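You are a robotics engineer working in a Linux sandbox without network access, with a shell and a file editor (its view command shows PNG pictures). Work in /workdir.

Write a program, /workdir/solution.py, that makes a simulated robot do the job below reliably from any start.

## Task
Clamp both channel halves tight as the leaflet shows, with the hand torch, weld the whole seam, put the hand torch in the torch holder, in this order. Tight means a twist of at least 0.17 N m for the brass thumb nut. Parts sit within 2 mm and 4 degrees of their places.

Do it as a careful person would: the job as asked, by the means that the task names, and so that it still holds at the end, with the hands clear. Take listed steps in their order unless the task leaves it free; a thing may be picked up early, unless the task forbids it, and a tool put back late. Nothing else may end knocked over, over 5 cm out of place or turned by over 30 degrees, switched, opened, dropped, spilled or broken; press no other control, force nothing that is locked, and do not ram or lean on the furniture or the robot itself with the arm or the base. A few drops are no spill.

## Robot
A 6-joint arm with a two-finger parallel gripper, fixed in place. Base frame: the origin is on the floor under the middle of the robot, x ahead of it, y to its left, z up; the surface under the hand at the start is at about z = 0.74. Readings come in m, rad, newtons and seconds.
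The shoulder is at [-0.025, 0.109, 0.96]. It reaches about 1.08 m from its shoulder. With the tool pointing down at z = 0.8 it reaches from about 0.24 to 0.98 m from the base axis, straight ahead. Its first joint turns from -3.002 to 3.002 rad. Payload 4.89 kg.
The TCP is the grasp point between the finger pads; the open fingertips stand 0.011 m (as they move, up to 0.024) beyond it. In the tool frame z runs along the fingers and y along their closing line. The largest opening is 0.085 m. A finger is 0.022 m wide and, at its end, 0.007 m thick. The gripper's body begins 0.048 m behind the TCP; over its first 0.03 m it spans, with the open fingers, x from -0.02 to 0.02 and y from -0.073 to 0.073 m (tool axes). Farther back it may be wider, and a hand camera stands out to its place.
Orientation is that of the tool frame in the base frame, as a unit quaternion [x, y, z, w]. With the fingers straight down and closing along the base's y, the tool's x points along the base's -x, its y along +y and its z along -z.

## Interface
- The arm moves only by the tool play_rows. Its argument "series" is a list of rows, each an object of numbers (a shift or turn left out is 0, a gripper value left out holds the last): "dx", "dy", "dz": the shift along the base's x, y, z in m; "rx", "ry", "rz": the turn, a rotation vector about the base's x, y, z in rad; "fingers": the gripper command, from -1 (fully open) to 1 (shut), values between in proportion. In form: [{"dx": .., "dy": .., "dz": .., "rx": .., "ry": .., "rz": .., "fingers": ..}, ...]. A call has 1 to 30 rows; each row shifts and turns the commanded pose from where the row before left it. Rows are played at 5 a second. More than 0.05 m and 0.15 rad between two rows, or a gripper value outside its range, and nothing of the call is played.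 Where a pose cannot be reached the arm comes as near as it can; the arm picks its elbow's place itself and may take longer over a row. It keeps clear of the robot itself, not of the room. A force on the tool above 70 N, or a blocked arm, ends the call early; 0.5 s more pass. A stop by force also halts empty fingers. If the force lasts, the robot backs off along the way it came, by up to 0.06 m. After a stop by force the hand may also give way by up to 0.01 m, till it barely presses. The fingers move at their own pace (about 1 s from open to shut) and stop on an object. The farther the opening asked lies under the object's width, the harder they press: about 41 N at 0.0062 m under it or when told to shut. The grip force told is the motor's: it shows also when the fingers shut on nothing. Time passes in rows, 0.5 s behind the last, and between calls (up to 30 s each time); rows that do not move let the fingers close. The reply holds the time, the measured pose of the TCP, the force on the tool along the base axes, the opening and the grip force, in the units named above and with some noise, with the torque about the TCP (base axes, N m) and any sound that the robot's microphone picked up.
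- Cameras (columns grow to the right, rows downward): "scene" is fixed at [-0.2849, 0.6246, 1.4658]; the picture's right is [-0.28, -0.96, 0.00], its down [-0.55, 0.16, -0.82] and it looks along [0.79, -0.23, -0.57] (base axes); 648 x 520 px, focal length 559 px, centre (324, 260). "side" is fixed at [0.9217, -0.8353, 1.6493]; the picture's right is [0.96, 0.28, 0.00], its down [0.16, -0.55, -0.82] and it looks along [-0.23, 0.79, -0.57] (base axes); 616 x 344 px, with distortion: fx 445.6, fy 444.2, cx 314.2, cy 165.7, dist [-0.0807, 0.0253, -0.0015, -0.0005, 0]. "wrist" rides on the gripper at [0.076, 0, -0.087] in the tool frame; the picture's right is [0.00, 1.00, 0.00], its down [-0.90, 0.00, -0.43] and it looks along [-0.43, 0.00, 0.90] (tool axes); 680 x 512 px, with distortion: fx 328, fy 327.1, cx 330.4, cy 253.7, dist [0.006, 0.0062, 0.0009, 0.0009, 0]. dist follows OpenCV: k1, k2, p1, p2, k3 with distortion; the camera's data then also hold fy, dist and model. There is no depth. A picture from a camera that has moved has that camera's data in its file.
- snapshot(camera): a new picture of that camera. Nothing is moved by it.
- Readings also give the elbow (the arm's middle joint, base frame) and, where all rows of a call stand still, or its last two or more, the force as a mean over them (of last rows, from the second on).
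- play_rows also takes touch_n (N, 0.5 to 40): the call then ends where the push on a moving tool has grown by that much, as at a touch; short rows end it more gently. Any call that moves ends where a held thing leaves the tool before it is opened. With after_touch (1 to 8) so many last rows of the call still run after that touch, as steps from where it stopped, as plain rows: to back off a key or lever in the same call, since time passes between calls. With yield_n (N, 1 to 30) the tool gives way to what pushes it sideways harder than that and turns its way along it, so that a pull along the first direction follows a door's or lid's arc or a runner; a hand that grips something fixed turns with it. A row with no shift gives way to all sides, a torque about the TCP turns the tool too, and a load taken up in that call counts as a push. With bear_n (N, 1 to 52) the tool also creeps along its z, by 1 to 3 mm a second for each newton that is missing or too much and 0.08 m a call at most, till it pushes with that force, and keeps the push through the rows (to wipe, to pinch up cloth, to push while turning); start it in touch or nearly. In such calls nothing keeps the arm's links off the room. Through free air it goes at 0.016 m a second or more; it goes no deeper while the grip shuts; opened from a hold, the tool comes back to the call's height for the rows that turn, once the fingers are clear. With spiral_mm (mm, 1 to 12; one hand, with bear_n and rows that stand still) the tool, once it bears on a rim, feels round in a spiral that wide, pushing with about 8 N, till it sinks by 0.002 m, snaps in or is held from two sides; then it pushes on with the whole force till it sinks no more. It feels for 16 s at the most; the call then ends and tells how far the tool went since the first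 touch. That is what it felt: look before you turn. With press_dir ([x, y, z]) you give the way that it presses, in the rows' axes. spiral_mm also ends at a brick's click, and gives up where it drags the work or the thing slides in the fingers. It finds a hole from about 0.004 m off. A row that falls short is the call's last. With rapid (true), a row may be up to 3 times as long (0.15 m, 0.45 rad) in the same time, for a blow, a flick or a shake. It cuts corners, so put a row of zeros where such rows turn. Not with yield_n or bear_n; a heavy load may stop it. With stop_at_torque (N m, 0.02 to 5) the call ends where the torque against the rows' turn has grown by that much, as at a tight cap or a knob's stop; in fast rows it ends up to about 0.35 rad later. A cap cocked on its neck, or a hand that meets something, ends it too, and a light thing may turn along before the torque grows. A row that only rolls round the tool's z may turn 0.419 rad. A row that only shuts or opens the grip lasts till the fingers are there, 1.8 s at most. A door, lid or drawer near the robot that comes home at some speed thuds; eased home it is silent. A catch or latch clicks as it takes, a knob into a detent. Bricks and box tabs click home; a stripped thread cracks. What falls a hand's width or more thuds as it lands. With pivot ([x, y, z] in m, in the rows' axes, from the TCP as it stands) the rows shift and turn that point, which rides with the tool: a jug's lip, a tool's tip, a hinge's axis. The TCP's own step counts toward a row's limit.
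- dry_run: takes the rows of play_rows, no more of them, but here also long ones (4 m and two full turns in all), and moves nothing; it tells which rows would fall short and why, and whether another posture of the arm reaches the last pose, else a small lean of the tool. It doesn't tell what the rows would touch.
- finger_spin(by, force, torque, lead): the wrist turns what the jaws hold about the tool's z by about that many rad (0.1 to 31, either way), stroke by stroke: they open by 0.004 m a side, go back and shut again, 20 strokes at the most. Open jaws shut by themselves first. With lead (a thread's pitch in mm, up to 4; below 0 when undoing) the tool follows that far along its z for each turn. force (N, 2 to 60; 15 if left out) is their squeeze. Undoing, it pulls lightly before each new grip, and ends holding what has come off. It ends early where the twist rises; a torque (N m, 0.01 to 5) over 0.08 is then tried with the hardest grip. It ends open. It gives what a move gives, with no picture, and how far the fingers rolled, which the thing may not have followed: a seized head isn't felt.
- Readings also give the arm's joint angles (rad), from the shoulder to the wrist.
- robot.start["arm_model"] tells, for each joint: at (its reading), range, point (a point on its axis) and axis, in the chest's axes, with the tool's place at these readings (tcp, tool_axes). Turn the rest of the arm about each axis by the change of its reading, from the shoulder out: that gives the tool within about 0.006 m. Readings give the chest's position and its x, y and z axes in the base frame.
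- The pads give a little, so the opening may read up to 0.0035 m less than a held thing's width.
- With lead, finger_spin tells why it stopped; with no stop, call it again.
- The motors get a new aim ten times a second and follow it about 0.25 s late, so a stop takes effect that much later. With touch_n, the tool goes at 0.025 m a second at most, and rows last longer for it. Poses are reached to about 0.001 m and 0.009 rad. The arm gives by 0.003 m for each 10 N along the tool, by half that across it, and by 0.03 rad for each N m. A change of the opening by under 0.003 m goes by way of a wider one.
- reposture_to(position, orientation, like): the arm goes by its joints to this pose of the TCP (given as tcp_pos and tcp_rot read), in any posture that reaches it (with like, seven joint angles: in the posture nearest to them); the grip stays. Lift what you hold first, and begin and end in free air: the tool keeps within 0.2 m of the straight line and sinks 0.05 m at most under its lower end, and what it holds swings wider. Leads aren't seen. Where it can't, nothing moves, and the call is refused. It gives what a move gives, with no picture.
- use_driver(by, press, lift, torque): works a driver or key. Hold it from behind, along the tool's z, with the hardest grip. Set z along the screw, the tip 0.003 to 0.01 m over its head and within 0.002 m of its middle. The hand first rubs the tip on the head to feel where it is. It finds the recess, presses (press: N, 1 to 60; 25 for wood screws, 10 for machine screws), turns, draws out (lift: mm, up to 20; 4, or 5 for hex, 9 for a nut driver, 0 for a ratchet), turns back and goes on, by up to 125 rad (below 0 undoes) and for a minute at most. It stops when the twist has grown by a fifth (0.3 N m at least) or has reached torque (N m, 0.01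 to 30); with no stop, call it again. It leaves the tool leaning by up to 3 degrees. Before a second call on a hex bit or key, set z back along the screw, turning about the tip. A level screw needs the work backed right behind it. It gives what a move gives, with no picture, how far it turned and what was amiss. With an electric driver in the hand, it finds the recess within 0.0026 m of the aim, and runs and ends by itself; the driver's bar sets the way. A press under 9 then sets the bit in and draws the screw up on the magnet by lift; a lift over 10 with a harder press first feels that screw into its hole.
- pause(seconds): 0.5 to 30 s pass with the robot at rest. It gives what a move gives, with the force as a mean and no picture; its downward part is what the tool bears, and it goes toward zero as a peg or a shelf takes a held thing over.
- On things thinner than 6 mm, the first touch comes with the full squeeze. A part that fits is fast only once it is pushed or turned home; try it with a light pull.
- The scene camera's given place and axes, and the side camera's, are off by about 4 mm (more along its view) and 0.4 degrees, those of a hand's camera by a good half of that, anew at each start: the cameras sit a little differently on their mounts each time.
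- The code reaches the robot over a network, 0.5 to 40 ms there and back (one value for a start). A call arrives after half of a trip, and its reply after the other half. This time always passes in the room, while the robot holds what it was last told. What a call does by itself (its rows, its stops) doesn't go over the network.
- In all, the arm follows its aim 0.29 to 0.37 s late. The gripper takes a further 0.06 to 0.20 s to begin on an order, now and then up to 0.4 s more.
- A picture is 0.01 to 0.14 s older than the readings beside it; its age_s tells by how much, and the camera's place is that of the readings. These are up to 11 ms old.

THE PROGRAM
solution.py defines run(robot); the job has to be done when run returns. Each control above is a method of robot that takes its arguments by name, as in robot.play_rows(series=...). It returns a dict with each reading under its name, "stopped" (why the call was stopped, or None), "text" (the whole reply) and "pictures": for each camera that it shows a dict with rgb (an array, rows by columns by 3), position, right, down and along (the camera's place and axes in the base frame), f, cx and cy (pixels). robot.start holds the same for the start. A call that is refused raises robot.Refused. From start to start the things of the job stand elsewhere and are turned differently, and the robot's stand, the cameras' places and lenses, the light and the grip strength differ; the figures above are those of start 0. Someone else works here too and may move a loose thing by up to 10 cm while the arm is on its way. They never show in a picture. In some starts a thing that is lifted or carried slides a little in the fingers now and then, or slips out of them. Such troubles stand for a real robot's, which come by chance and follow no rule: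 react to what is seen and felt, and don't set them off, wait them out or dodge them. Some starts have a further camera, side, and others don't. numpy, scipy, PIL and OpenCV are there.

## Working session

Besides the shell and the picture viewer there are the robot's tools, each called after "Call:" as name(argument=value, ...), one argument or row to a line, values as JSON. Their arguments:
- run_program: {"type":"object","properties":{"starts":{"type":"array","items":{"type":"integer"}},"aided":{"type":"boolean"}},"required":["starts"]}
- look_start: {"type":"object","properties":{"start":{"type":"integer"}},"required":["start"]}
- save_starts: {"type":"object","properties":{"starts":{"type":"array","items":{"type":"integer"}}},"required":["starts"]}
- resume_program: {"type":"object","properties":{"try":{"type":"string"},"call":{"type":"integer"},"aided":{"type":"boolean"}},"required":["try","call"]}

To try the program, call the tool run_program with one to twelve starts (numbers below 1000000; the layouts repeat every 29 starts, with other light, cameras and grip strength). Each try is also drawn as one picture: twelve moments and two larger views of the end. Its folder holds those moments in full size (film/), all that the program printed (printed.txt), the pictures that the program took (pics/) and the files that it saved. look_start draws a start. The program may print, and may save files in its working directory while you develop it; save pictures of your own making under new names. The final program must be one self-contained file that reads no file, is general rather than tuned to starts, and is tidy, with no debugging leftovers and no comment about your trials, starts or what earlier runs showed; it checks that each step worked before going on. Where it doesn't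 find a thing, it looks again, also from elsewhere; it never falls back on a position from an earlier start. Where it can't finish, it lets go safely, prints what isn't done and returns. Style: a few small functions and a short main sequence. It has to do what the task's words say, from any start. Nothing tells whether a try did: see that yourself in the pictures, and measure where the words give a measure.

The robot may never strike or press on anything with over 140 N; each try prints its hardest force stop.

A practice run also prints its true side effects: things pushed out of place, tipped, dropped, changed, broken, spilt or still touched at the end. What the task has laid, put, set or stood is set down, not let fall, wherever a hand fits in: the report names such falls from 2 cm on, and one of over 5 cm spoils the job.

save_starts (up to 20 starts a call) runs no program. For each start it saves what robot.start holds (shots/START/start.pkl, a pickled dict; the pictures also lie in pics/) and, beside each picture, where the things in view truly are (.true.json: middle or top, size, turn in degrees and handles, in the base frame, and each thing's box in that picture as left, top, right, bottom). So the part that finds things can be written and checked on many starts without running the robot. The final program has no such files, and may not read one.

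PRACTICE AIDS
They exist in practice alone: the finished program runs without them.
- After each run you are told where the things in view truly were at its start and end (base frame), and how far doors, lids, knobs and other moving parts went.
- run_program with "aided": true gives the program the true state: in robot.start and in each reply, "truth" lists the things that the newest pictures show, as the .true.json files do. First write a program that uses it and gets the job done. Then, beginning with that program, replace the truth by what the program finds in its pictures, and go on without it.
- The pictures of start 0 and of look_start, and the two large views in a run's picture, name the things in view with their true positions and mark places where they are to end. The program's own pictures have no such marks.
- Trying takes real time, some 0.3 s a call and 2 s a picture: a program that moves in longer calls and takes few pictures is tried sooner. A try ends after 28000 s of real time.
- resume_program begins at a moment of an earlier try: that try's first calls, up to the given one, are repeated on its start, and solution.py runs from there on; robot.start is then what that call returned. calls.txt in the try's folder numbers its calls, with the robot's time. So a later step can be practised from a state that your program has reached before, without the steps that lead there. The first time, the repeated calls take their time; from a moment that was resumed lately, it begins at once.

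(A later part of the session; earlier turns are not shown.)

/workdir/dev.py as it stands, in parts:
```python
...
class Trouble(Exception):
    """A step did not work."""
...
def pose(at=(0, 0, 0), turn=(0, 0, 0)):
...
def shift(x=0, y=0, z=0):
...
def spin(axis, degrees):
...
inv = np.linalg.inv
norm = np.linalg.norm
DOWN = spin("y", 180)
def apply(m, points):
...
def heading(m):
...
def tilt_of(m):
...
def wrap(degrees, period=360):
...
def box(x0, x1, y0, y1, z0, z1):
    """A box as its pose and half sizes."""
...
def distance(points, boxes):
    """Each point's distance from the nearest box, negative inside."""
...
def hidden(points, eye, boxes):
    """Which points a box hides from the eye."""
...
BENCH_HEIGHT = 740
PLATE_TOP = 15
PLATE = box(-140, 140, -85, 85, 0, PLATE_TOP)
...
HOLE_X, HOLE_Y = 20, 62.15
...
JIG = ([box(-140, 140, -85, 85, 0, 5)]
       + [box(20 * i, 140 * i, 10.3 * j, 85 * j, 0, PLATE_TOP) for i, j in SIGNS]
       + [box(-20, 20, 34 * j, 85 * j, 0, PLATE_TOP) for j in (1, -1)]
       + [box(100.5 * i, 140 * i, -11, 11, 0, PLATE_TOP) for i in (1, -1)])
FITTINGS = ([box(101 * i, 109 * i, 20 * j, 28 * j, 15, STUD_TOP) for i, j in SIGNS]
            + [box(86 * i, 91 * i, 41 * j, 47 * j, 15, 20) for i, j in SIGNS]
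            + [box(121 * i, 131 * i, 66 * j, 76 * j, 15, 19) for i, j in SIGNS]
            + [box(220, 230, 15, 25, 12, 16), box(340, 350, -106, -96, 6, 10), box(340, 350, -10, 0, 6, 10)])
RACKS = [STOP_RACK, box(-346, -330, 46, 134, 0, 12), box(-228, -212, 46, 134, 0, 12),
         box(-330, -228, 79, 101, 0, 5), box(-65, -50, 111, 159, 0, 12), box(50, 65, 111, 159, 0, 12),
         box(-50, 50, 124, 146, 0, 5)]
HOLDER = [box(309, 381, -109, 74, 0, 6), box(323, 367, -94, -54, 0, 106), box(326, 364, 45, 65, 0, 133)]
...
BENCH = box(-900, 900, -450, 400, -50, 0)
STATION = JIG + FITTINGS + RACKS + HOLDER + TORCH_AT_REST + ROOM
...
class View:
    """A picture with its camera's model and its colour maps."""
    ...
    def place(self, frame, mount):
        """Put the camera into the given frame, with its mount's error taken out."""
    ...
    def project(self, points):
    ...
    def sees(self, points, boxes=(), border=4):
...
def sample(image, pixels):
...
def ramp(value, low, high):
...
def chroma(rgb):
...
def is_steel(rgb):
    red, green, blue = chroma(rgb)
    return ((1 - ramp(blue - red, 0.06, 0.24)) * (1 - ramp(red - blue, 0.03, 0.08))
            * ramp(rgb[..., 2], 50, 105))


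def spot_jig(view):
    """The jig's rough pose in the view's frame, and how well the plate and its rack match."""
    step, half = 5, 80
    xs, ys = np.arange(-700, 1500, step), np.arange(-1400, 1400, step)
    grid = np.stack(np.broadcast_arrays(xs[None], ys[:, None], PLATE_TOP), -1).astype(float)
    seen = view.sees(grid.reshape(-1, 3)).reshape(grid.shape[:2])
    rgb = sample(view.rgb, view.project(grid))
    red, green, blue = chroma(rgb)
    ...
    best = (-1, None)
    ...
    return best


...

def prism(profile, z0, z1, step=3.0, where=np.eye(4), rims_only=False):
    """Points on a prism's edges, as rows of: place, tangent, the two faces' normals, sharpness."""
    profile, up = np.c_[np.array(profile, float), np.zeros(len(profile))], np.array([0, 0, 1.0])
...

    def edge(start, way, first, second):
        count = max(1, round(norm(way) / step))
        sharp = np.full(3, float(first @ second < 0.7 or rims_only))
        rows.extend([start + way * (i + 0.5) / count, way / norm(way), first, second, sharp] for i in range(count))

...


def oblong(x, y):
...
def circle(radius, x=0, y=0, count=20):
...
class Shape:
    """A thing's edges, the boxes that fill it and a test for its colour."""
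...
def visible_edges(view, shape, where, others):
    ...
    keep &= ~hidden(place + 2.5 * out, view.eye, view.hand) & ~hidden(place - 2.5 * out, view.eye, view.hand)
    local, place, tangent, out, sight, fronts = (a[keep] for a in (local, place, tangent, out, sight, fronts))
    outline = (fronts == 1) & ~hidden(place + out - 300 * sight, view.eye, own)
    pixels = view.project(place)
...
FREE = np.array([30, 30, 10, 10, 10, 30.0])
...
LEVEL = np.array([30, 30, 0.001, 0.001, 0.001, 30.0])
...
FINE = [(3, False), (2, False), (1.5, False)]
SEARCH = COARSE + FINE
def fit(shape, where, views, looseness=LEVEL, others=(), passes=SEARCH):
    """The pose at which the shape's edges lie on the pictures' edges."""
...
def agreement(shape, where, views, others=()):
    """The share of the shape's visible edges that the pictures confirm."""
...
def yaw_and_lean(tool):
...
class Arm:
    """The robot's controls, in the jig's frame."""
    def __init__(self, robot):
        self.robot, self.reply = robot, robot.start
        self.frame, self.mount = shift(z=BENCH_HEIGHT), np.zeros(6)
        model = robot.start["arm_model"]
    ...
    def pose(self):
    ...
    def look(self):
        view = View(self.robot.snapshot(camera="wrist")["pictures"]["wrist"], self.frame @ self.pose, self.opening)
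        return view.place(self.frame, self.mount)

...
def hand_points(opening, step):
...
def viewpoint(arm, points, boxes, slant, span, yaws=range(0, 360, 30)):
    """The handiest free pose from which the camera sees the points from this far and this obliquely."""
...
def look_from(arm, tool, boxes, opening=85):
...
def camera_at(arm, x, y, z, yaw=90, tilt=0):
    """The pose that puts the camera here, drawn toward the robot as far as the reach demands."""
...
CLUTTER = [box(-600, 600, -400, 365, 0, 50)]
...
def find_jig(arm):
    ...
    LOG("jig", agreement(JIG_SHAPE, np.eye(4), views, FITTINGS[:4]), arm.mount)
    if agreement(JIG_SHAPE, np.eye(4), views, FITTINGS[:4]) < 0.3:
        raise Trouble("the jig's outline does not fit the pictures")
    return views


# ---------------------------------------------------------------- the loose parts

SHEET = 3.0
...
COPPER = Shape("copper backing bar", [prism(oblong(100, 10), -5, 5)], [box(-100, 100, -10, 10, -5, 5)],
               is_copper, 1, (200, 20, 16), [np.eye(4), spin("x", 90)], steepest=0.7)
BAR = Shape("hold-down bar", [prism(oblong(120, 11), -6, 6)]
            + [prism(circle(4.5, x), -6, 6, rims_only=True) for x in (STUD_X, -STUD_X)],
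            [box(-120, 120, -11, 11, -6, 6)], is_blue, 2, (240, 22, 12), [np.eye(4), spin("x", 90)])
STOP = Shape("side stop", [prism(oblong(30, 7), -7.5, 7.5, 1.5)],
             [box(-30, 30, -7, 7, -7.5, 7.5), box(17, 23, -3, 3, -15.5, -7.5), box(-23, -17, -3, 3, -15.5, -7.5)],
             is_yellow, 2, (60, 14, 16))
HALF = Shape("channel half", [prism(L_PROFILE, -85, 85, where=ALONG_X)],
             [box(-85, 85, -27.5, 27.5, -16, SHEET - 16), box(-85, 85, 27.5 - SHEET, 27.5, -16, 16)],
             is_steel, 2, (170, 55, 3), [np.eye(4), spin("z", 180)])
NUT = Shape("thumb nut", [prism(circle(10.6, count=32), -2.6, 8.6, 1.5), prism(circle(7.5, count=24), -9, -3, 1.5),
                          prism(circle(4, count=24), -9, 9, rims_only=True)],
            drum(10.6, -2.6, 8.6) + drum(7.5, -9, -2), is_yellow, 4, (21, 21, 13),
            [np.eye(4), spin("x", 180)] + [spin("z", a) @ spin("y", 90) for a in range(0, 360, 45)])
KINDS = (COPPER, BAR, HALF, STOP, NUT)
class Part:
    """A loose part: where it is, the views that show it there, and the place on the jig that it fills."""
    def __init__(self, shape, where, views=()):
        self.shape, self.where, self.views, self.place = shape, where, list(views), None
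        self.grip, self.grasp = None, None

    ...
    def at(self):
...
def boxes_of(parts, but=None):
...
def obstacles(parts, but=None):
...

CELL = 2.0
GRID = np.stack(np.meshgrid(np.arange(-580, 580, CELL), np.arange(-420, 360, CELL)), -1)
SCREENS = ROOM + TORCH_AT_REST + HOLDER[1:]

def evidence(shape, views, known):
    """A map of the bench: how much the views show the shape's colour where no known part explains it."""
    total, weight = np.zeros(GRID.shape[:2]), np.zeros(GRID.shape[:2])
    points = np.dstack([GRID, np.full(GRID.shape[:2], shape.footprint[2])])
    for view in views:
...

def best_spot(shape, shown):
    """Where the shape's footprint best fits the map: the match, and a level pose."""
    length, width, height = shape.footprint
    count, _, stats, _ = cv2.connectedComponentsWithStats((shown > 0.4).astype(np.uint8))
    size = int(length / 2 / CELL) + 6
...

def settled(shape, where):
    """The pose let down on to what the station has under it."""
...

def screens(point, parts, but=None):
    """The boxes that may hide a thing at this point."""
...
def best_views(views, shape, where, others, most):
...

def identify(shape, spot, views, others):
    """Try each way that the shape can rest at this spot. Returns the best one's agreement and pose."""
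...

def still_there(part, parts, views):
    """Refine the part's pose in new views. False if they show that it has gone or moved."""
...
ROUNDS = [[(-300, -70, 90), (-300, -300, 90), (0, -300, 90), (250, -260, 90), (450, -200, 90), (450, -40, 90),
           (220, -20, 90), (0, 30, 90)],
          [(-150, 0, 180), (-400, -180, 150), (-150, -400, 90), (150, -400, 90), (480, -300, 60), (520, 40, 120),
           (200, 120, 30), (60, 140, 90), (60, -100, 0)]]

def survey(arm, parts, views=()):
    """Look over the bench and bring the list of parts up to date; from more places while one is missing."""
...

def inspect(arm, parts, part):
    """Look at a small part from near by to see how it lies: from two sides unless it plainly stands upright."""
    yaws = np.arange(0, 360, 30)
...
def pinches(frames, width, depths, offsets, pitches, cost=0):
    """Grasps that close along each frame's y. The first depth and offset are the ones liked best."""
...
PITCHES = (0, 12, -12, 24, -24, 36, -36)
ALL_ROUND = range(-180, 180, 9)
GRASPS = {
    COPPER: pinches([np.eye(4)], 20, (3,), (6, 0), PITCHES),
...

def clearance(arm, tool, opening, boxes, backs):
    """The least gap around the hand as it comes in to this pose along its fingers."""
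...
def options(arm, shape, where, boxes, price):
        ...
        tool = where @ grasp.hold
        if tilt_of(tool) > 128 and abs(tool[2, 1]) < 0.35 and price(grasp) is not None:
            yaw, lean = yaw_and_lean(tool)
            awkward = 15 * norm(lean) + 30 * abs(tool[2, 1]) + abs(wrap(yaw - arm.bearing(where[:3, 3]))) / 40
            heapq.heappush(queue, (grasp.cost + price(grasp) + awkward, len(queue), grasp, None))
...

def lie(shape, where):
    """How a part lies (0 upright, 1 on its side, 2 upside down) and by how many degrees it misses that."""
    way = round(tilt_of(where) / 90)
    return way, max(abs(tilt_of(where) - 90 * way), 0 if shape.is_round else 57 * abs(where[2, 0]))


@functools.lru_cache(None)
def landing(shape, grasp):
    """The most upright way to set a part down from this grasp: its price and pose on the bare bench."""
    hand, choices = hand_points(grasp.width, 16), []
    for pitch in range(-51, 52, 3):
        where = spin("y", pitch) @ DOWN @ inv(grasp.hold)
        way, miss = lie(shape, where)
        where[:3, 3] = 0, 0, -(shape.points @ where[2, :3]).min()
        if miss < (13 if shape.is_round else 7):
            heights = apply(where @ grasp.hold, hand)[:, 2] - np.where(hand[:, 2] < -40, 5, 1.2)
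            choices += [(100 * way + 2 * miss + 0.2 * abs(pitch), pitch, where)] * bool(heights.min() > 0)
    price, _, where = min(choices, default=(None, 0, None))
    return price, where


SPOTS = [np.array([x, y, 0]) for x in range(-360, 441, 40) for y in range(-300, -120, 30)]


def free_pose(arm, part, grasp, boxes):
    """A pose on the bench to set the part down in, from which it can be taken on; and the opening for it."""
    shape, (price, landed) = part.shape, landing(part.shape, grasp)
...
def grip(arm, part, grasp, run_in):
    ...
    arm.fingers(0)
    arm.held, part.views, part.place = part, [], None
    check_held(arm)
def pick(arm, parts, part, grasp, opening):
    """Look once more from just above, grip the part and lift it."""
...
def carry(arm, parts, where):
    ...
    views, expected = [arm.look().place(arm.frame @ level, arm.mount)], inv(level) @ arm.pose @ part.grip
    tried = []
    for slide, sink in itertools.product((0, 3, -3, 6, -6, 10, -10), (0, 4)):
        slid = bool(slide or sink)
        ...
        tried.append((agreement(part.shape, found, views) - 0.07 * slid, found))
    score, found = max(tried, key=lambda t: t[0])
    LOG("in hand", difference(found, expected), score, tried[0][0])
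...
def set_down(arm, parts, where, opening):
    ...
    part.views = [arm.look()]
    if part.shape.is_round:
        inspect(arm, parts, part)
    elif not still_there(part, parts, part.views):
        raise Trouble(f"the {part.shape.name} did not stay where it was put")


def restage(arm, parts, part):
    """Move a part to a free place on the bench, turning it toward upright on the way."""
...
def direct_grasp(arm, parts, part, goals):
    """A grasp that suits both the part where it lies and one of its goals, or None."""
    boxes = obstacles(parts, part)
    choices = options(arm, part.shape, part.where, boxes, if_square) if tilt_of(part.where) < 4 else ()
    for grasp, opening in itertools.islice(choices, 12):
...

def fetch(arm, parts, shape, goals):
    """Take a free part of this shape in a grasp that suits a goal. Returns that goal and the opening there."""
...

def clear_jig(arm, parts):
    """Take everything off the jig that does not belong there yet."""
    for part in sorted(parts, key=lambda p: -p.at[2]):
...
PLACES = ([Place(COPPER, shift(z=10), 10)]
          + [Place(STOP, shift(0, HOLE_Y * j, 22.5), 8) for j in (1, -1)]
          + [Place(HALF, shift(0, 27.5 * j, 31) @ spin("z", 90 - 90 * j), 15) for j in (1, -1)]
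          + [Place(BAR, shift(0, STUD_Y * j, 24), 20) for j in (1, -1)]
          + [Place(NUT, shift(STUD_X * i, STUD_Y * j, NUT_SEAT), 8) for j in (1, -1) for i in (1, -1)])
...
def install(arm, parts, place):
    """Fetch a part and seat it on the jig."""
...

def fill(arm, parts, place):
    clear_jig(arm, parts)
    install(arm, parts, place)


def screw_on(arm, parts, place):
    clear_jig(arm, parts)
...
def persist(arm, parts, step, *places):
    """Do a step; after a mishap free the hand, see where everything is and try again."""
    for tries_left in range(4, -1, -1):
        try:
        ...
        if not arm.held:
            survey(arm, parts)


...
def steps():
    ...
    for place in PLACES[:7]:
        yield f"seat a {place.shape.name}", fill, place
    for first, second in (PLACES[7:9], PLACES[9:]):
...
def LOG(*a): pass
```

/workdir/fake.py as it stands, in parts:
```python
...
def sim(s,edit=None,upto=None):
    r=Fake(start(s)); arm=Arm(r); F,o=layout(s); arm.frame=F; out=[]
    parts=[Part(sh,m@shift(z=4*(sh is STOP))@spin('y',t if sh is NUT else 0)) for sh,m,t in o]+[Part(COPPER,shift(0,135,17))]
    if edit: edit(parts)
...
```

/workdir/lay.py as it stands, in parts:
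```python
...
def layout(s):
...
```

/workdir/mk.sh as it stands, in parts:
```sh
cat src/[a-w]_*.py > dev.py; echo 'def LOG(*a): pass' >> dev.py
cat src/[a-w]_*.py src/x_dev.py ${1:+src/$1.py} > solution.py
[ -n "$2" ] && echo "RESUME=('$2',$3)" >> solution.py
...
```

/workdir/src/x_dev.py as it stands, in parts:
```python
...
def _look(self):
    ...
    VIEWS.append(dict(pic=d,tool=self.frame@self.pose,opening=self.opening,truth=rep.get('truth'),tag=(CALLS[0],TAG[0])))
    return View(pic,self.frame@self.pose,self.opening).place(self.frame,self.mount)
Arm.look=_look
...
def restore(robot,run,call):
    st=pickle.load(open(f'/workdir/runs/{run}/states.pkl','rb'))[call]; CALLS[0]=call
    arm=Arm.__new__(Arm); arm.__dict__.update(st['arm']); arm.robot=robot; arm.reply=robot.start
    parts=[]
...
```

```bash
cd /workdir && cat t3.py | head -30; grep "in hand" runs/018_start39/full.txt | grep -v torch | cut -c1-100; cat > t13.py <<'EOF'
from dev import *
from lay import layout
import pickle,glob
np.set_printoptions(precision=3,suppress=True,linewidth=200)
def load(run):
    d=pickle.load(open(glob.glob(f'runs/{run}*')[0]+'/log.pkl','rb')); V={}
    for i,L in enumerate(d['log']):
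        p=dict(L['pic']); p['rgb']=cv2.imdecode(p['png'],1) if 'png' in p else p['rgb']
        v=View(p,L['tool'],L['opening']).place(d['frame'],d['mount']); v.truth=L.get('truth'); v.frame=d['frame']; V[L['tag'][0] if isinstance(L.get('tag'),tuple) else i]=v
    return V
if __name__=='__main__':
  for run in ('005_start13','005_start2','006_start1','006_start20','006_start23','006_start24','006_start25','006_start9','007_start14','016_start39'):
    try: V=list(load(run).values())[:14]
    except Exception as e: print(run,e); continue
    F,o=layout(int(run.split('start')[1])%29); halves=[m for sh,m,t in o if sh is HALF]
    g=np.array([(x,y,0) for x in range(-75,76,5) for y in range(-20,21,4)],float)
    res=[]
    for pts in (np.vstack([g*(1.6,.5,1)+(0,j*58,15) for j in(1,-1)]),np.vstack([apply(m,g*(1,.6,1)+(0,0,-13)) for m in halves])):
        c=np.vstack([sample(v.rgb*v.gain,v.project(pts)[None])[0][v.sees(pts)] for v in V]); r,gr,b=chroma(c)
        res+=['b-r',np.percentile(b-r,(5,50,95)),'g',np.percentile(c[:,1],(5,50,95)).round(),'st',round(float(is_steel(c).mean()),2)]
    print(run,*res)
EOF
python3 t13.py
```

```text
import dev as D; from dev import *; from dl import *; from tl import *
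import time,sys
np.set_printoptions(precision=1,suppress=True,linewidth=200)
key={'copper':COPPER,'blue':BAR,'steel':HALF,'side':STOP,'brass':NUT}
for run in sys.argv[1:]:
    d,vs=load(D,run); T=things(D,d,vs[:14]); parts=[]; t0=time.time()
    discover(parts,vs[:14]); print(run,len(parts),round(time.time()-t0,1),[round(float(p.score),2) for p in parts])
    for t in T:
        sh=key.get(t['name'].split()[0])
        if not sh: continue
        c=[p for p in parts if p.shape is sh]
        if not c: print('MISSING',t['name']); continue
        p=min(c,key=lambda p:norm(p.at-t['m'][:3,3]))
        e=p.at-t['m'][:3,3]-(0,0,4*(sh is STOP)); tilt=np.degrees(np.arccos(p.where[2,2]))
        yaw=wrap(heading(p.where)-heading(t['m']),360 if sh is HALF else 180)*(sh is not NUT)
        if norm(e)>2.6 or abs(yaw)>1.5 or abs(tilt-t['tilt'])>5: print(f"  {sh.name:20s}",t['m'][:3,3],e,f"yaw {yaw:.1f}",f"tilt {tilt:.1f} / {t['tilt']}",round(p.score,2))
[137] in hand [-0.2   0.73 -0.   -0.   -0.   -0.36] 0.87 0.87
[152] in hand [-0.24  0.93 -0.   -0.   -0.    0.13] 0.89 0.89
[164] in hand [-0.27  0.81 -0.   -0.   -0.   -0.14] 0.91 0.91
[176] in hand [ 0.69  0.76 -0.    0.   -0.    0.16] 0.90 0.90
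[189] in hand [-0.08 -0.03 -0.    0.   -0.   -0.05] 0.74 0.74
[203] in hand [ 0.22  0.19 -0.    0.   -0.   -0.18] 0.77 0.77
[215] in hand [ 0.02 -0.23  0.    0.    0.   -0.  ] 0.57 0.57
[229] in hand [0.24 0.09 0.   0.   0.   0.  ] 0.60 0.60
[243] in hand [0.2  0.04 0.   0.   0.   0.  ] 0.63 0.63
[257] in hand [ 0.62  0.12 -0.    0.   -0.   -0.04] 0.72 0.72
[269] in hand [ 0.07 -0.01  0.    0.   -0.   -0.02] 0.75 0.75
[281] in hand [ 0.12 -0.1   0.    0.   -0.   -0.04] 0.77 0.77
005_start13 b-r [-0.087 -0.055 -0.035] g [ 76.  93. 109.] st 0.31 b-r [-0.014 -0.006  0.004] g [119. 161. 263.] st 0.97
005_start2 b-r [-0.069 -0.037 -0.018] g [ 76.  92. 108.] st 0.53 b-r [0.003 0.01  0.019] g [131. 160. 187.] st 0.99
006_start1 b-r [-0.07  -0.038 -0.019] g [ 74.  90. 107.] st 0.48 b-r [0.006 0.015 0.195] g [ 87. 157. 192.] st 0.93
006_start20 b-r [-0.068 -0.037 -0.018] g [ 77.  92. 107.] st 0.53 b-r [0.    0.012 0.03 ] g [120. 160. 250.] st 0.98
006_start23 b-r [-0.047 -0.014  0.004] g [ 72.  89. 109.] st 0.65 b-r [0.029 0.039 0.243] g [ 84. 141. 172.] st 0.88
006_start24 b-r [-0.086 -0.054 -0.035] g [ 74.  89. 112.] st 0.33 b-r [-0.008 -0.002  0.055] g [102. 155. 202.] st 0.97
006_start25 b-r [-0.078 -0.046 -0.028] g [ 73.  92. 120.] st 0.42 b-r [-0.002  0.004  0.011] g [119. 156. 187.] st 0.98
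006_start9 b-r [-0.09  -0.058 -0.04 ] g [ 71.  91. 119.] st 0.28 b-r [-0.009 -0.004  0.007] g [129. 162. 208.] st 1.0
007_start14 b-r [-0.083 -0.051 -0.033] g [ 73.  88. 106.] st 0.33 b-r [-0.003  0.003  0.016] g [132. 156. 203.] st 0.99
016_start39 b-r [-0.073 -0.041 -0.022] g [ 77.  90. 112.] st 0.49 b-r [-0.001  0.008  0.023] g [115. 146. 195.] st 0.97
```

```bash
cd /workdir && cp -r src src_bak1 && python3 - <<'EOF'
def edit(f,*pairs):
    s=open('src/'+f).read()
    for a,b in pairs:
        if isinstance(a,tuple):
            i=s.index(a[0]); j=s.index(a[1],i) if a[1] else len(s); s=s[:i]+b+s[j:]
        else:
            assert s.count(a)==1,(f,a,s.count(a)); s=s.replace(a,b)
    open('src/'+f,'w').write(s)
open('ed.py','w').write('''def edit(f,*pairs):
    s=open('src/'+f).read()
    for a,b in pairs:
        if isinstance(a,tuple):
            i=s.index(a[0]); j=s.index(a[1],i) if a[1] else len(s); s=s[:i]+b+s[j:]
        else:
            assert s.count(a)==1,(f,a,s.count(a)); s=s.replace(a,b)
    open('src/'+f,'w').write(s)
''')
edit('b_view.py',
 ('''    return ((1 - ramp(blue - red, 0.06, 0.24)) * (1 - ramp(red - blue, 0.03, 0.08))
            * ramp(rgb[..., 2], 50, 105))''','''    return ramp(blue - red, -0.038, -0.012) * (1 - ramp(blue - red, 0.06, 0.24)) * ramp(rgb[..., 2], 50, 105)'''),
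 ('def spot_jig(view):','''def white_balance(views):
    """The gains for red, green and blue that give the jig's plate its usual tint."""
    points = np.array([(x, y, PLATE_TOP) for x in range(-120, 121, 8) for y in (-70, -55, -45, 45, 55, 70)], float)
    colours = np.vstack([sample(v.rgb, v.project(points)[None])[0][v.sees(points)] for v in views])
    return (np.median(colours[:, 0] / (colours[:, 2] + 1e-3)) / 1.15) ** np.array([-0.5, 0, 0.5], np.float32)


def spot_jig(view):'''))
edit('d_arm.py',
 ("self.frame, self.mount = shift(z=BENCH_HEIGHT), np.zeros(6)","self.frame, self.mount, self.tint = shift(z=BENCH_HEIGHT), np.zeros(6), 1"),
 ("        return view.place(self.frame, self.mount)","        view.gain = view.gain * self.tint\n        return view.place(self.frame, self.mount)"),
 ('''pictures")
    return views''','''pictures")
    arm.tint = white_balance(views)
    for view in views:
        view.gain = view.gain * arm.tint
    return views'''),
 ("views, FITTINGS[:4]) < 0.3:","views, FITTINGS[:4]) < 0.5:"))
edit('x_dev.py',("    return View(pic,self.frame@self.pose,self.opening).place(self.frame,self.mount)","    v=View(pic,self.frame@self.pose,self.opening).place(self.frame,self.mount); v.gain=v.gain*self.tint; return v"),
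 ("arm=Arm.__new__(Arm);","arm=Arm.__new__(Arm); arm.tint=1;"))
edit('c_fit.py',
 ('''rims_only=False):
    """Points on a prism's edges, as rows of: place, tangent, the two faces' normals, sharpness."""''','''rims_only=False, coloured=True):
    """Points on a prism's edges, as rows of: place, tangent, the two faces' normals, (sharp, coloured, 0)."""'''),
 ("        sharp = np.full(3, float(first @ second < 0.7 or rims_only))","        flags = (first @ second < 0.7 or rims_only, coloured, 0)"),
 ("first, second, sharp] for","first, second, flags] for"),
 ('''    local, place, tangent, out, sight, fronts = (a[keep] for a in (local, place, tangent, out, sight, fronts))
    outline = (fronts == 1) & ~hidden(place + out - 300 * sight, view.eye, own)''','''    outline = (fronts == 1) & (shape.edges[:, 4, 1] > 0)
    local, place, tangent, out, sight, outline = (a[keep] for a in (local, place, tangent, out, sight, outline))
    outline &= ~hidden(place + out - 300 * sight, view.eye, own)'''))
edit('e_parts.py',
 ('''STOP = Shape("side stop", [prism(oblong(30, 7), -7.5, 7.5, 1.5)],
             [box(-30, 30, -7, 7, -7.5, 7.5), box(17, 23, -3, 3, -15.5, -7.5), box(-23, -17, -3, 3, -15.5, -7.5)],
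             is_yellow, 2, (60, 14, 16))''','''STOP = Shape("side stop", [prism(oblong(30, 7), -7.5, 7.5, 1.5)]
             + [prism(circle(3.7, x), -15.5, -8.5, 0.8, coloured=False) for x in (HOLE_X, -HOLE_X)],
             [box(-30, 30, -7, 7, -7.5, 7.5), box(17, 23, -3, 3, -15.5, -7.5), box(-23, -17, -3, 3, -15.5, -7.5)],
             is_yellow, 2, (60, 14, 16), [spin("x", a) for a in (0, 90, -90, 180)])'''),
 ('''[np.eye(4), spin("z", 180)])
NUT''','''[spin("z", a) @ spin("x", b) for a in (0, 180) for b in (0, -90)])
NUT'''),
 ('''def evidence(shape, views, known):
    """A map of the bench: how much the views show the shape's colour where no known part explains it."""
    total, weight = np.zeros(GRID.shape[:2]), np.zeros(GRID.shape[:2])
    points = np.dstack([GRID, np.full(GRID.shape[:2], shape.footprint[2])])''','''def evidence(shape, views, known, height):
    """A map at this height: how much the views show the shape's colour where no known part explains it."""
    total, weight = np.zeros(GRID.shape[:2]), np.zeros(GRID.shape[:2])
    points = np.dstack([GRID, np.full(GRID.shape[:2], height)])'''),
 ("def best_spot(shape, shown):","def best_spot(shape, shown, height):"),
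 ("    length, width, height = shape.footprint\n    count, _, stats, _","    length, width, _ = shape.footprint\n    _, _, stats, _"),
 (('def settled(','def screens('),'''def settled(shape, where, parts=()):
    """The pose let down on to what the station and the seated parts have under it."""
    points = apply(where, shape.points)
    floor = np.zeros(len(points))
    for place, half in JIG + RACKS + HOLDER[:1] + boxes_of(p for p in parts if p.place and p.shape is not NUT):
        over = (abs(points[:, :2] - place[:2, 3]) < np.maximum(half[:2] - 4, 2)).all(1)
        floor[over] = np.maximum(floor[over], place[2, 3] + half[2])
    return shift(z=(floor - points[:, 2]).max()) @ where


'''),
 (('def identify(','def still_there('),'''def identify(shape, spot, views, parts, but=None):
    """Try each way that the shape can rest or lean at this spot. Returns the best one's agreement and pose."""
    others = screens(spot[:3, 3], parts, but)
    solid = JIG + RACKS + [BENCH] + boxes_of(parts, but)
    views = best_views(views, shape, spot, others, 4)
    if not views:
        return 0, spot

    def rated(guess, looseness, passes, doubt=0):
        where = fit(shape, guess, views, looseness, others, passes)
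        sunk = -distance(apply(where, shape.points), solid).min()
        return agreement(shape, where, views, others) - doubt - 0.3 * ramp(sunk, 2, 6), where

    def ranked(rated_poses):
        return sorted(rated_poses, key=lambda t: -t[0])

    guesses = [settled(shape, spot @ rest, parts) for rest in shape.rests]
    guesses += [shift(z=-8) @ g for g in guesses if apply(g, shape.points)[:, 2].min() > 11]
    tried = ranked(rated(g, LEVEL, SEARCH[1:]) for g in guesses)
    tried = ranked(tried + [rated(where, FREE, SEARCH[2:] + FINE[1:], 0.07) for _, where in tried[:2]])
    if tried[0][0] < SURE and apply(guesses[0], shape.points)[:, 2].min() > 2:
        leans = [spin(axis, a) for axis in "xy" for a in (15, -15)] if len(shape.rests) < 5 else [np.eye(4)]
        tried += [rated(spot @ lean @ rest, FREE, SEARCH, 0.07) for lean in leans for rest in shape.rests]
    return ranked(tried)[0]


def sightings(shape, views, parts, height):
    """The poses, with their agreement, of what has the shape's colour and size at about this height."""
    shown = evidence(shape, views, [p for p in parts if p.shape.colour is shape.colour], height)
    for _ in range(shape.count + 2):
        match, spot = best_spot(shape, shown, height)
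        if match < 0.3:
            return
        yield identify(shape, spot, views, parts)
        gap = (abs((GRID - spot[:2, 3]) @ spot[:2, :2]) - np.array(shape.footprint[:2]) / 2).max(-1)
        shown[gap < 3] = 0


def missing(parts, shape):
    return shape.count - sum(part.shape is shape for part in parts)


def discover(parts, views):
    """Add the parts that the views show and the list lacks; doubtful ones only when no height shows better."""
    doubtful = []

    def add(shape, score, where):
        overlap = distance(apply(where, shape.points), boxes_of(p for p in parts if p.shape is shape)) < 1
        if missing(parts, shape) and overlap.mean() < 0.3:
            parts.append(Part(shape, where, views))
            parts[-1].is_sure = score > SURE and tilt_of(where) < 0.1 and not shape.is_round

    for lift, shape in itertools.product((0, 14, 28, 42), KINDS):
        for score, where in sightings(shape, views, parts, shape.footprint[2] + lift) if missing(parts, shape) else ():
            LOG("discover", shape.name, lift, score, where[:3, 3], heading(where), tilt_of(where))
            if score > SURE:
                add(shape, score, where)
            elif score > 0.52:
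                doubtful.append((shape, score, where))
            if not missing(parts, shape):
                break
    for sighting in sorted(doubtful, key=lambda t: -t[1]):
        add(*sighting)


'''),
 ("CELL = 2.0\n","SURE = 0.72\nCELL = 2.0\n"),
 ("        self.grip, self.grasp = None, None","        self.grip, self.grasp, self.is_sure = None, None, False"),
 (('def survey(',None),'''def places_near(arm, point):
    """Three poses from which the camera sees the bench around a point, from different sides."""
    ring = np.c_[circle(70, *point[:2], 8), np.full(8, 20)]
    for yaws in ((60, 90, 120), (150, 180, 210), (30, 0, -30)):
        with contextlib.suppress(Unreachable):
            yield viewpoint(arm, ring, STATION + CLUTTER, 20, 260, yaws)


def places_over(arm, spots):
    for x, y, yaw in spots:
        with contextlib.suppress(Unreachable):
            yield camera_at(arm, x, y, 350, yaw)


def survey(arm, parts, views=(), around=None):
    """Look over the bench and bring the list of parts up to date; from more places while one is missing."""
    views = list(views)
    rounds = [places_over(arm, spots) for spots in ROUNDS]
    for tools in rounds if around is None else [places_near(arm, around)] + rounds:
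        for tool in tools:
            with contextlib.suppress(Unreachable):
                views.append(look_from(arm, tool, STATION + CLUTTER))
        parts[:] = [part for part in parts if part.place or still_there(part, parts, views)]
        discover(parts, views)
        if not any(missing(parts, shape) for shape in KINDS):
            return


def inspect(arm, parts, part):
    """Look at a part from near by to see how it lies: from two sides unless it plainly stands upright."""
    yaws, length = np.arange(0, 360, 30), part.shape.footprint[0]
    for slant in () if part.is_sure else (38, 20):
        points = apply(part.where, part.shape.points[::9])
        tool = viewpoint(arm, points, obstacles(parts), slant, 160 + length / 4, yaws)
        part.views.append(look_from(arm, tool, obstacles(parts)))
        flat = shift(*part.at) @ spin("z", heading(part.where))
        score, where = identify(part.shape, flat, part.views, parts, part)
        others = screens(part.at, parts, part)
        views = best_views(part.views, part.shape, part.where, others, 4)
        refined = fit(part.shape, part.where, views, FREE, others, SEARCH[2:])
        if agreement(part.shape, refined, views, others) - 0.07 > score:
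            score, where = agreement(part.shape, refined, views, others) - 0.07, refined
        LOG("inspect", part.shape.name, where[:3, 3], tilt_of(where), score)
        if score < 0.45 or agreement(part.shape, where, part.views[-1:], others) < 0.35:
            parts.remove(part)
            raise Trouble(f"the {part.shape.name} is not where it was")
        part.where = where
        if score > 0.75 and tilt_of(where) < 0.1 and len(part.views) > 1:
            break
        yaws = yaws[abs(wrap(yaws - yaw_and_lean(tool)[0])) > 70]
    part.is_sure = True
'''))
edit('f_grasp.py',
 (('GRASPS = {','def clearance'),'''SIDES = [spin("x", 90), spin("x", -90)]
GRASPS = {
    COPPER: pinches([np.eye(4)], 20, (3,), (6, 0, 30, 50), PITCHES) + pinches(SIDES, 10, (0,), (0, 30), PITCHES),
    BAR: pinches([np.eye(4)], 22, (3.5, 0), (14, 0, 35, 55), PITCHES) + pinches(SIDES, 12, (0,), (0, 30), PITCHES),
    HALF: (pinches([shift(0, 27.5 - SHEET / 2, 16)], SHEET, (14, 9), (0, 18, -18, 40, -40), PITCHES)
           + pinches([shift(0, -27.5, SHEET / 2 - 16) @ spin("x", 90)], SHEET, (14,), (0, 18, -18), PITCHES)),
    STOP: (pinches([np.eye(4), spin("x", 180)], 14, (5, 1.5, -2), (0, 8, -8, 16, -16), PITCHES)
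           + pinches(SIDES, 15, (4.5, 1, -2), (0, 3, -3), PITCHES)
           + pinches([spin("z", 90)], 60, (5, 1.5, -2), (0, 4, -4, 8, -8), ALL_ROUND, 25)),
    NUT: (pinches([shift(z=3) @ spin("z", a) for a in range(0, 180, 15)], 22, (5, 2), (0, 4, -4), ALL_ROUND)
          + pinches([spin("z", a) @ spin("x", 90) for a in range(0, 360, 15)], 18, (5, 1, -2), (0, 4, -4), (0,), 20)),
}


'''),
 ("abs(tool[2, 1]) < 0.35 and","abs(tool[2, 1]) < 0.6 and"),
 ("awkward = 15 * norm(lean) + 30 * abs(tool[2, 1])","awkward = 15 * norm(lean) + 40 * abs(tool[2, 1])"),
 (('def lie(','SPOTS = '),'''def lie(shape, where):
    """How a part comes to lie (0 upright, 1 on its side, 2 upside down) and by how many degrees it misses that."""
    way = round(tilt_of(where) / 90)
    return way, max(abs(tilt_of(where) - 90 * way), 0 if shape.is_round else 57 * abs(where[2, 0]))


@functools.lru_cache(None)
def landing(shape, grasp):
    """The most upright way to set a part down from this grasp: its price and pose on the bare bench.

    A long part that stands on its narrow side is set down leaning, so that it tips on to its broad one.
    """
    hand, choices = hand_points(grasp.width, 16), []
    leans = [("y", a, 13 if shape.is_round else 7) for a in range(-51, 52, 3)]
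    for axis, degrees, allowed in leans + [("x", a, 45) for a in (47, -47) if shape.footprint[0] > 100]:
        where = spin(axis, degrees) @ DOWN @ inv(grasp.hold)
        way, miss = lie(shape, where)
        where[:3, 3] = 0, 0, -(shape.points @ where[2, :3]).min()
        heights = apply(where @ grasp.hold, hand)[:, 2] - np.where(hand[:, 2] < -40, 5, 1.2)
        if miss < allowed and heights.min() > 0:
            choices.append((100 * way + 2 * miss + 0.2 * abs(degrees), len(choices), where))
    price, _, where = min(choices, default=(None, 0, None))
    return price, where


'''))
edit('g_hand.py',
 ("    arm.held, part.views, part.place = part, [], None","    arm.held, part.views, part.place, part.is_sure = part, [], None, False"),
 (("    tried = []\n","    score, found = max(tried"),'''    sliding = np.array([3, 0.5, 2, 0.1, 3, 1])
    tried = [(0, fit(part.shape, expected, views, np.array([1, 0.5, 0.001, 0.001, 0.001, 1]), (), FINE))]
    tried += [(0.07, fit(part.shape, shift(slide, 0, -sink) @ expected, views, sliding, (), FINE))
              for slide, sink in itertools.product((0, 3, -3, 6, -6, 10, -10), (0, 4))]
    tried += [(0.1, fit(part.shape, spin("y", pitch) @ expected, views, sliding)) for pitch in (0, 8, -8)]
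    tried = [(agreement(part.shape, found, views) - doubt, found) for doubt, found in tried]
'''),
 ('''    if part.shape.is_round:
        inspect(arm, parts, part)
    elif not still_there(part, parts, part.views):
        raise Trouble(f"the {part.shape.name} did not stay where it was put")
''','''    inspect(arm, parts, part)
'''),
 (('def fetch(',None),'''def lies_on_jig(part):
    return part.place is None and (abs(apply(part.where, part.shape.points)[:, :2]) < PLATE[1][:2] - 4).all(1).any()


def fetch(arm, parts, shape, goals):
    """Clear the jig, then take a free part in a grasp that suits a goal. Returns that goal and the opening there."""
    free = [part for part in parts if part.shape is shape and part.place is None]
    if not free:
        raise Trouble(f"no {shape.name} is in sight")
    part = min(free, key=lambda p: norm(p.at) - 1e3 * lies_on_jig(p))
    for stray in sorted(parts, key=lambda p: -p.at[2]):
        if stray is not part and lies_on_jig(stray):
            inspect(arm, parts, stray)
            restage(arm, parts, stray)
    inspect(arm, parts, part)
    for _ in range(6):
        plan = direct_grasp(arm, parts, part, goals)
        if plan:
            pick(arm, parts, part, *plan[:2])
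            return plan[2:]
        restage(arm, parts, part)
    raise Trouble(f"the {shape.name} cannot be brought upright")
'''),
 ("if tilt_of(part.where) < 4 else ()","if tilt_of(part.where) < 25 else ()"))
edit('k_main.py',
 ('''def fill(arm, parts, place):
    clear_jig(arm, parts)
    install(arm, parts, place)


''',''),("    clear_jig(arm, parts)\n",""),(", fill, place",", install, place"),
 ("range(4, -1, -1)","range(11, -1, -1)"),
 ('''                raise
        with''','''                raise
        spot = arm.pose[:3, 3]
        with'''),("            survey(arm, parts)\n","            survey(arm, parts, around=spot)\n"))
EOF
sed -i 's/for sh,m,t in o\]+\[Part(COPPER,shift(0,135,17))\]/for sh,m,t in o]/' fake.py; sh mk.sh; cat dl.py tl.py; cat > t14.py <<'EOF'
import dev as D
from t13 import *
import time,sys
np.set_printoptions(precision=1,suppress=True,linewidth=200)
D.LOG=lambda *a:print('   ',*[f'{x:.2f}' if isinstance(x,float) else x for x in a]) if a[0]=='discover' and (a[2]>0 or a[3]<0.75 or a[1]=='side stop') else None
V=load('016'); V0=[V[c] for c in V if c<30]; tint=white_balance(V0[:6]); print(tint)
for v in V.values(): v.gain=v.gain*tint
parts=[]; t0=time.time(); discover(parts,V0); print(len(parts),time.time()-t0)
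parts[0].where=PLACES[0].where; parts[0].place=PLACES[0]
for lo,hi in ((58,74),(102,118),(130,145),(168,185)):
    ps=[p for p in parts if not (p.shape is STOP and p.at[0]<400)]; vs=[V[c] for c in V if lo<=c<=hi]; t0=time.time()
    discover(ps,vs); print(len(ps),round(time.time()-t0),{(tuple(apply(inv(v.frame),1e3*np.array(t['centre'])).round()),wrap(t['yaw']+90),t['tilt']) for v in vs for t in v.truth if t['name']=='side stop'})
EOF
python3 t14.py 2>&1 | sed 's/np.float64//g'
```

```text
import pickle,glob,cv2,numpy as np
def load(D,run):
    d=pickle.load(open(run+'/log.pkl','rb')); vs=[]
    for L in d['log']:
        p=dict(L['pic']); p['rgb']=cv2.imdecode(p['png'],1)
        v=D.View(p,L['tool'],L['opening']).place(d['frame'],d['mount']); v.tag=L['tag']; v.truth=L['truth']; vs.append(v)
    return d,vs
def bgr(v): return v.rgb[:,:,::-1].astype(np.uint8).copy()
import numpy as np
def things(D,d,vs):
    out=[]
    for v in vs[::-1]:
        for t in v.truth or []:
            if 'centre' in t and 'size' in t and not any(t['name']==u['name'] and np.linalg.norm(np.subtract(t['centre'],u['centre']))<.01 for u in out):
                t=dict(t); t['m']=D.inv(d['frame'])@D.pose(1e3*np.array(t['centre']))@D.spin('z',t['yaw']); out.append(t)
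    return out
[1. 1. 1.]
    discover side stop 0 0.90 [439.2 -76.3  15.5] 58.00 0.00
    discover side stop 0 0.92 [ 337.9 -165.1   15.5] 130.85 0.00
11 23.275453090667725
    discover side stop 0 0.91 [ 290.4 -186.9    7. ] 128.56 90.00
11 1 {(((440.0), (-75.0), (11.0)), 58.0, 0), (((295.0), (-184.0), (7.0)), -52.0, 90)}
    discover side stop 0 0.78 [ 3.9 68.  22. ] -0.07 90.00
11 3 {(((5.0), (65.0), (22.0)), -180.0, 90), (((440.0), (-75.0), (11.0)), 58.0, 0)}
    discover side stop 0 0.81 [ 24.4 -17.4  22. ] 17.28 90.00
11 4 {(((440.0), (-75.0), (11.0)), 58.0, 0), (((27.0), (-20.0), (22.0)), -163.0, 90)}
    discover side stop 0 0.79 [23.6 26.9 22. ] 56.81 90.00
11 3 {(((440.0), (-75.0), (11.0)), 58.0, 0), (((28.0), (25.0), (22.0)), -123.0, 90)}
```

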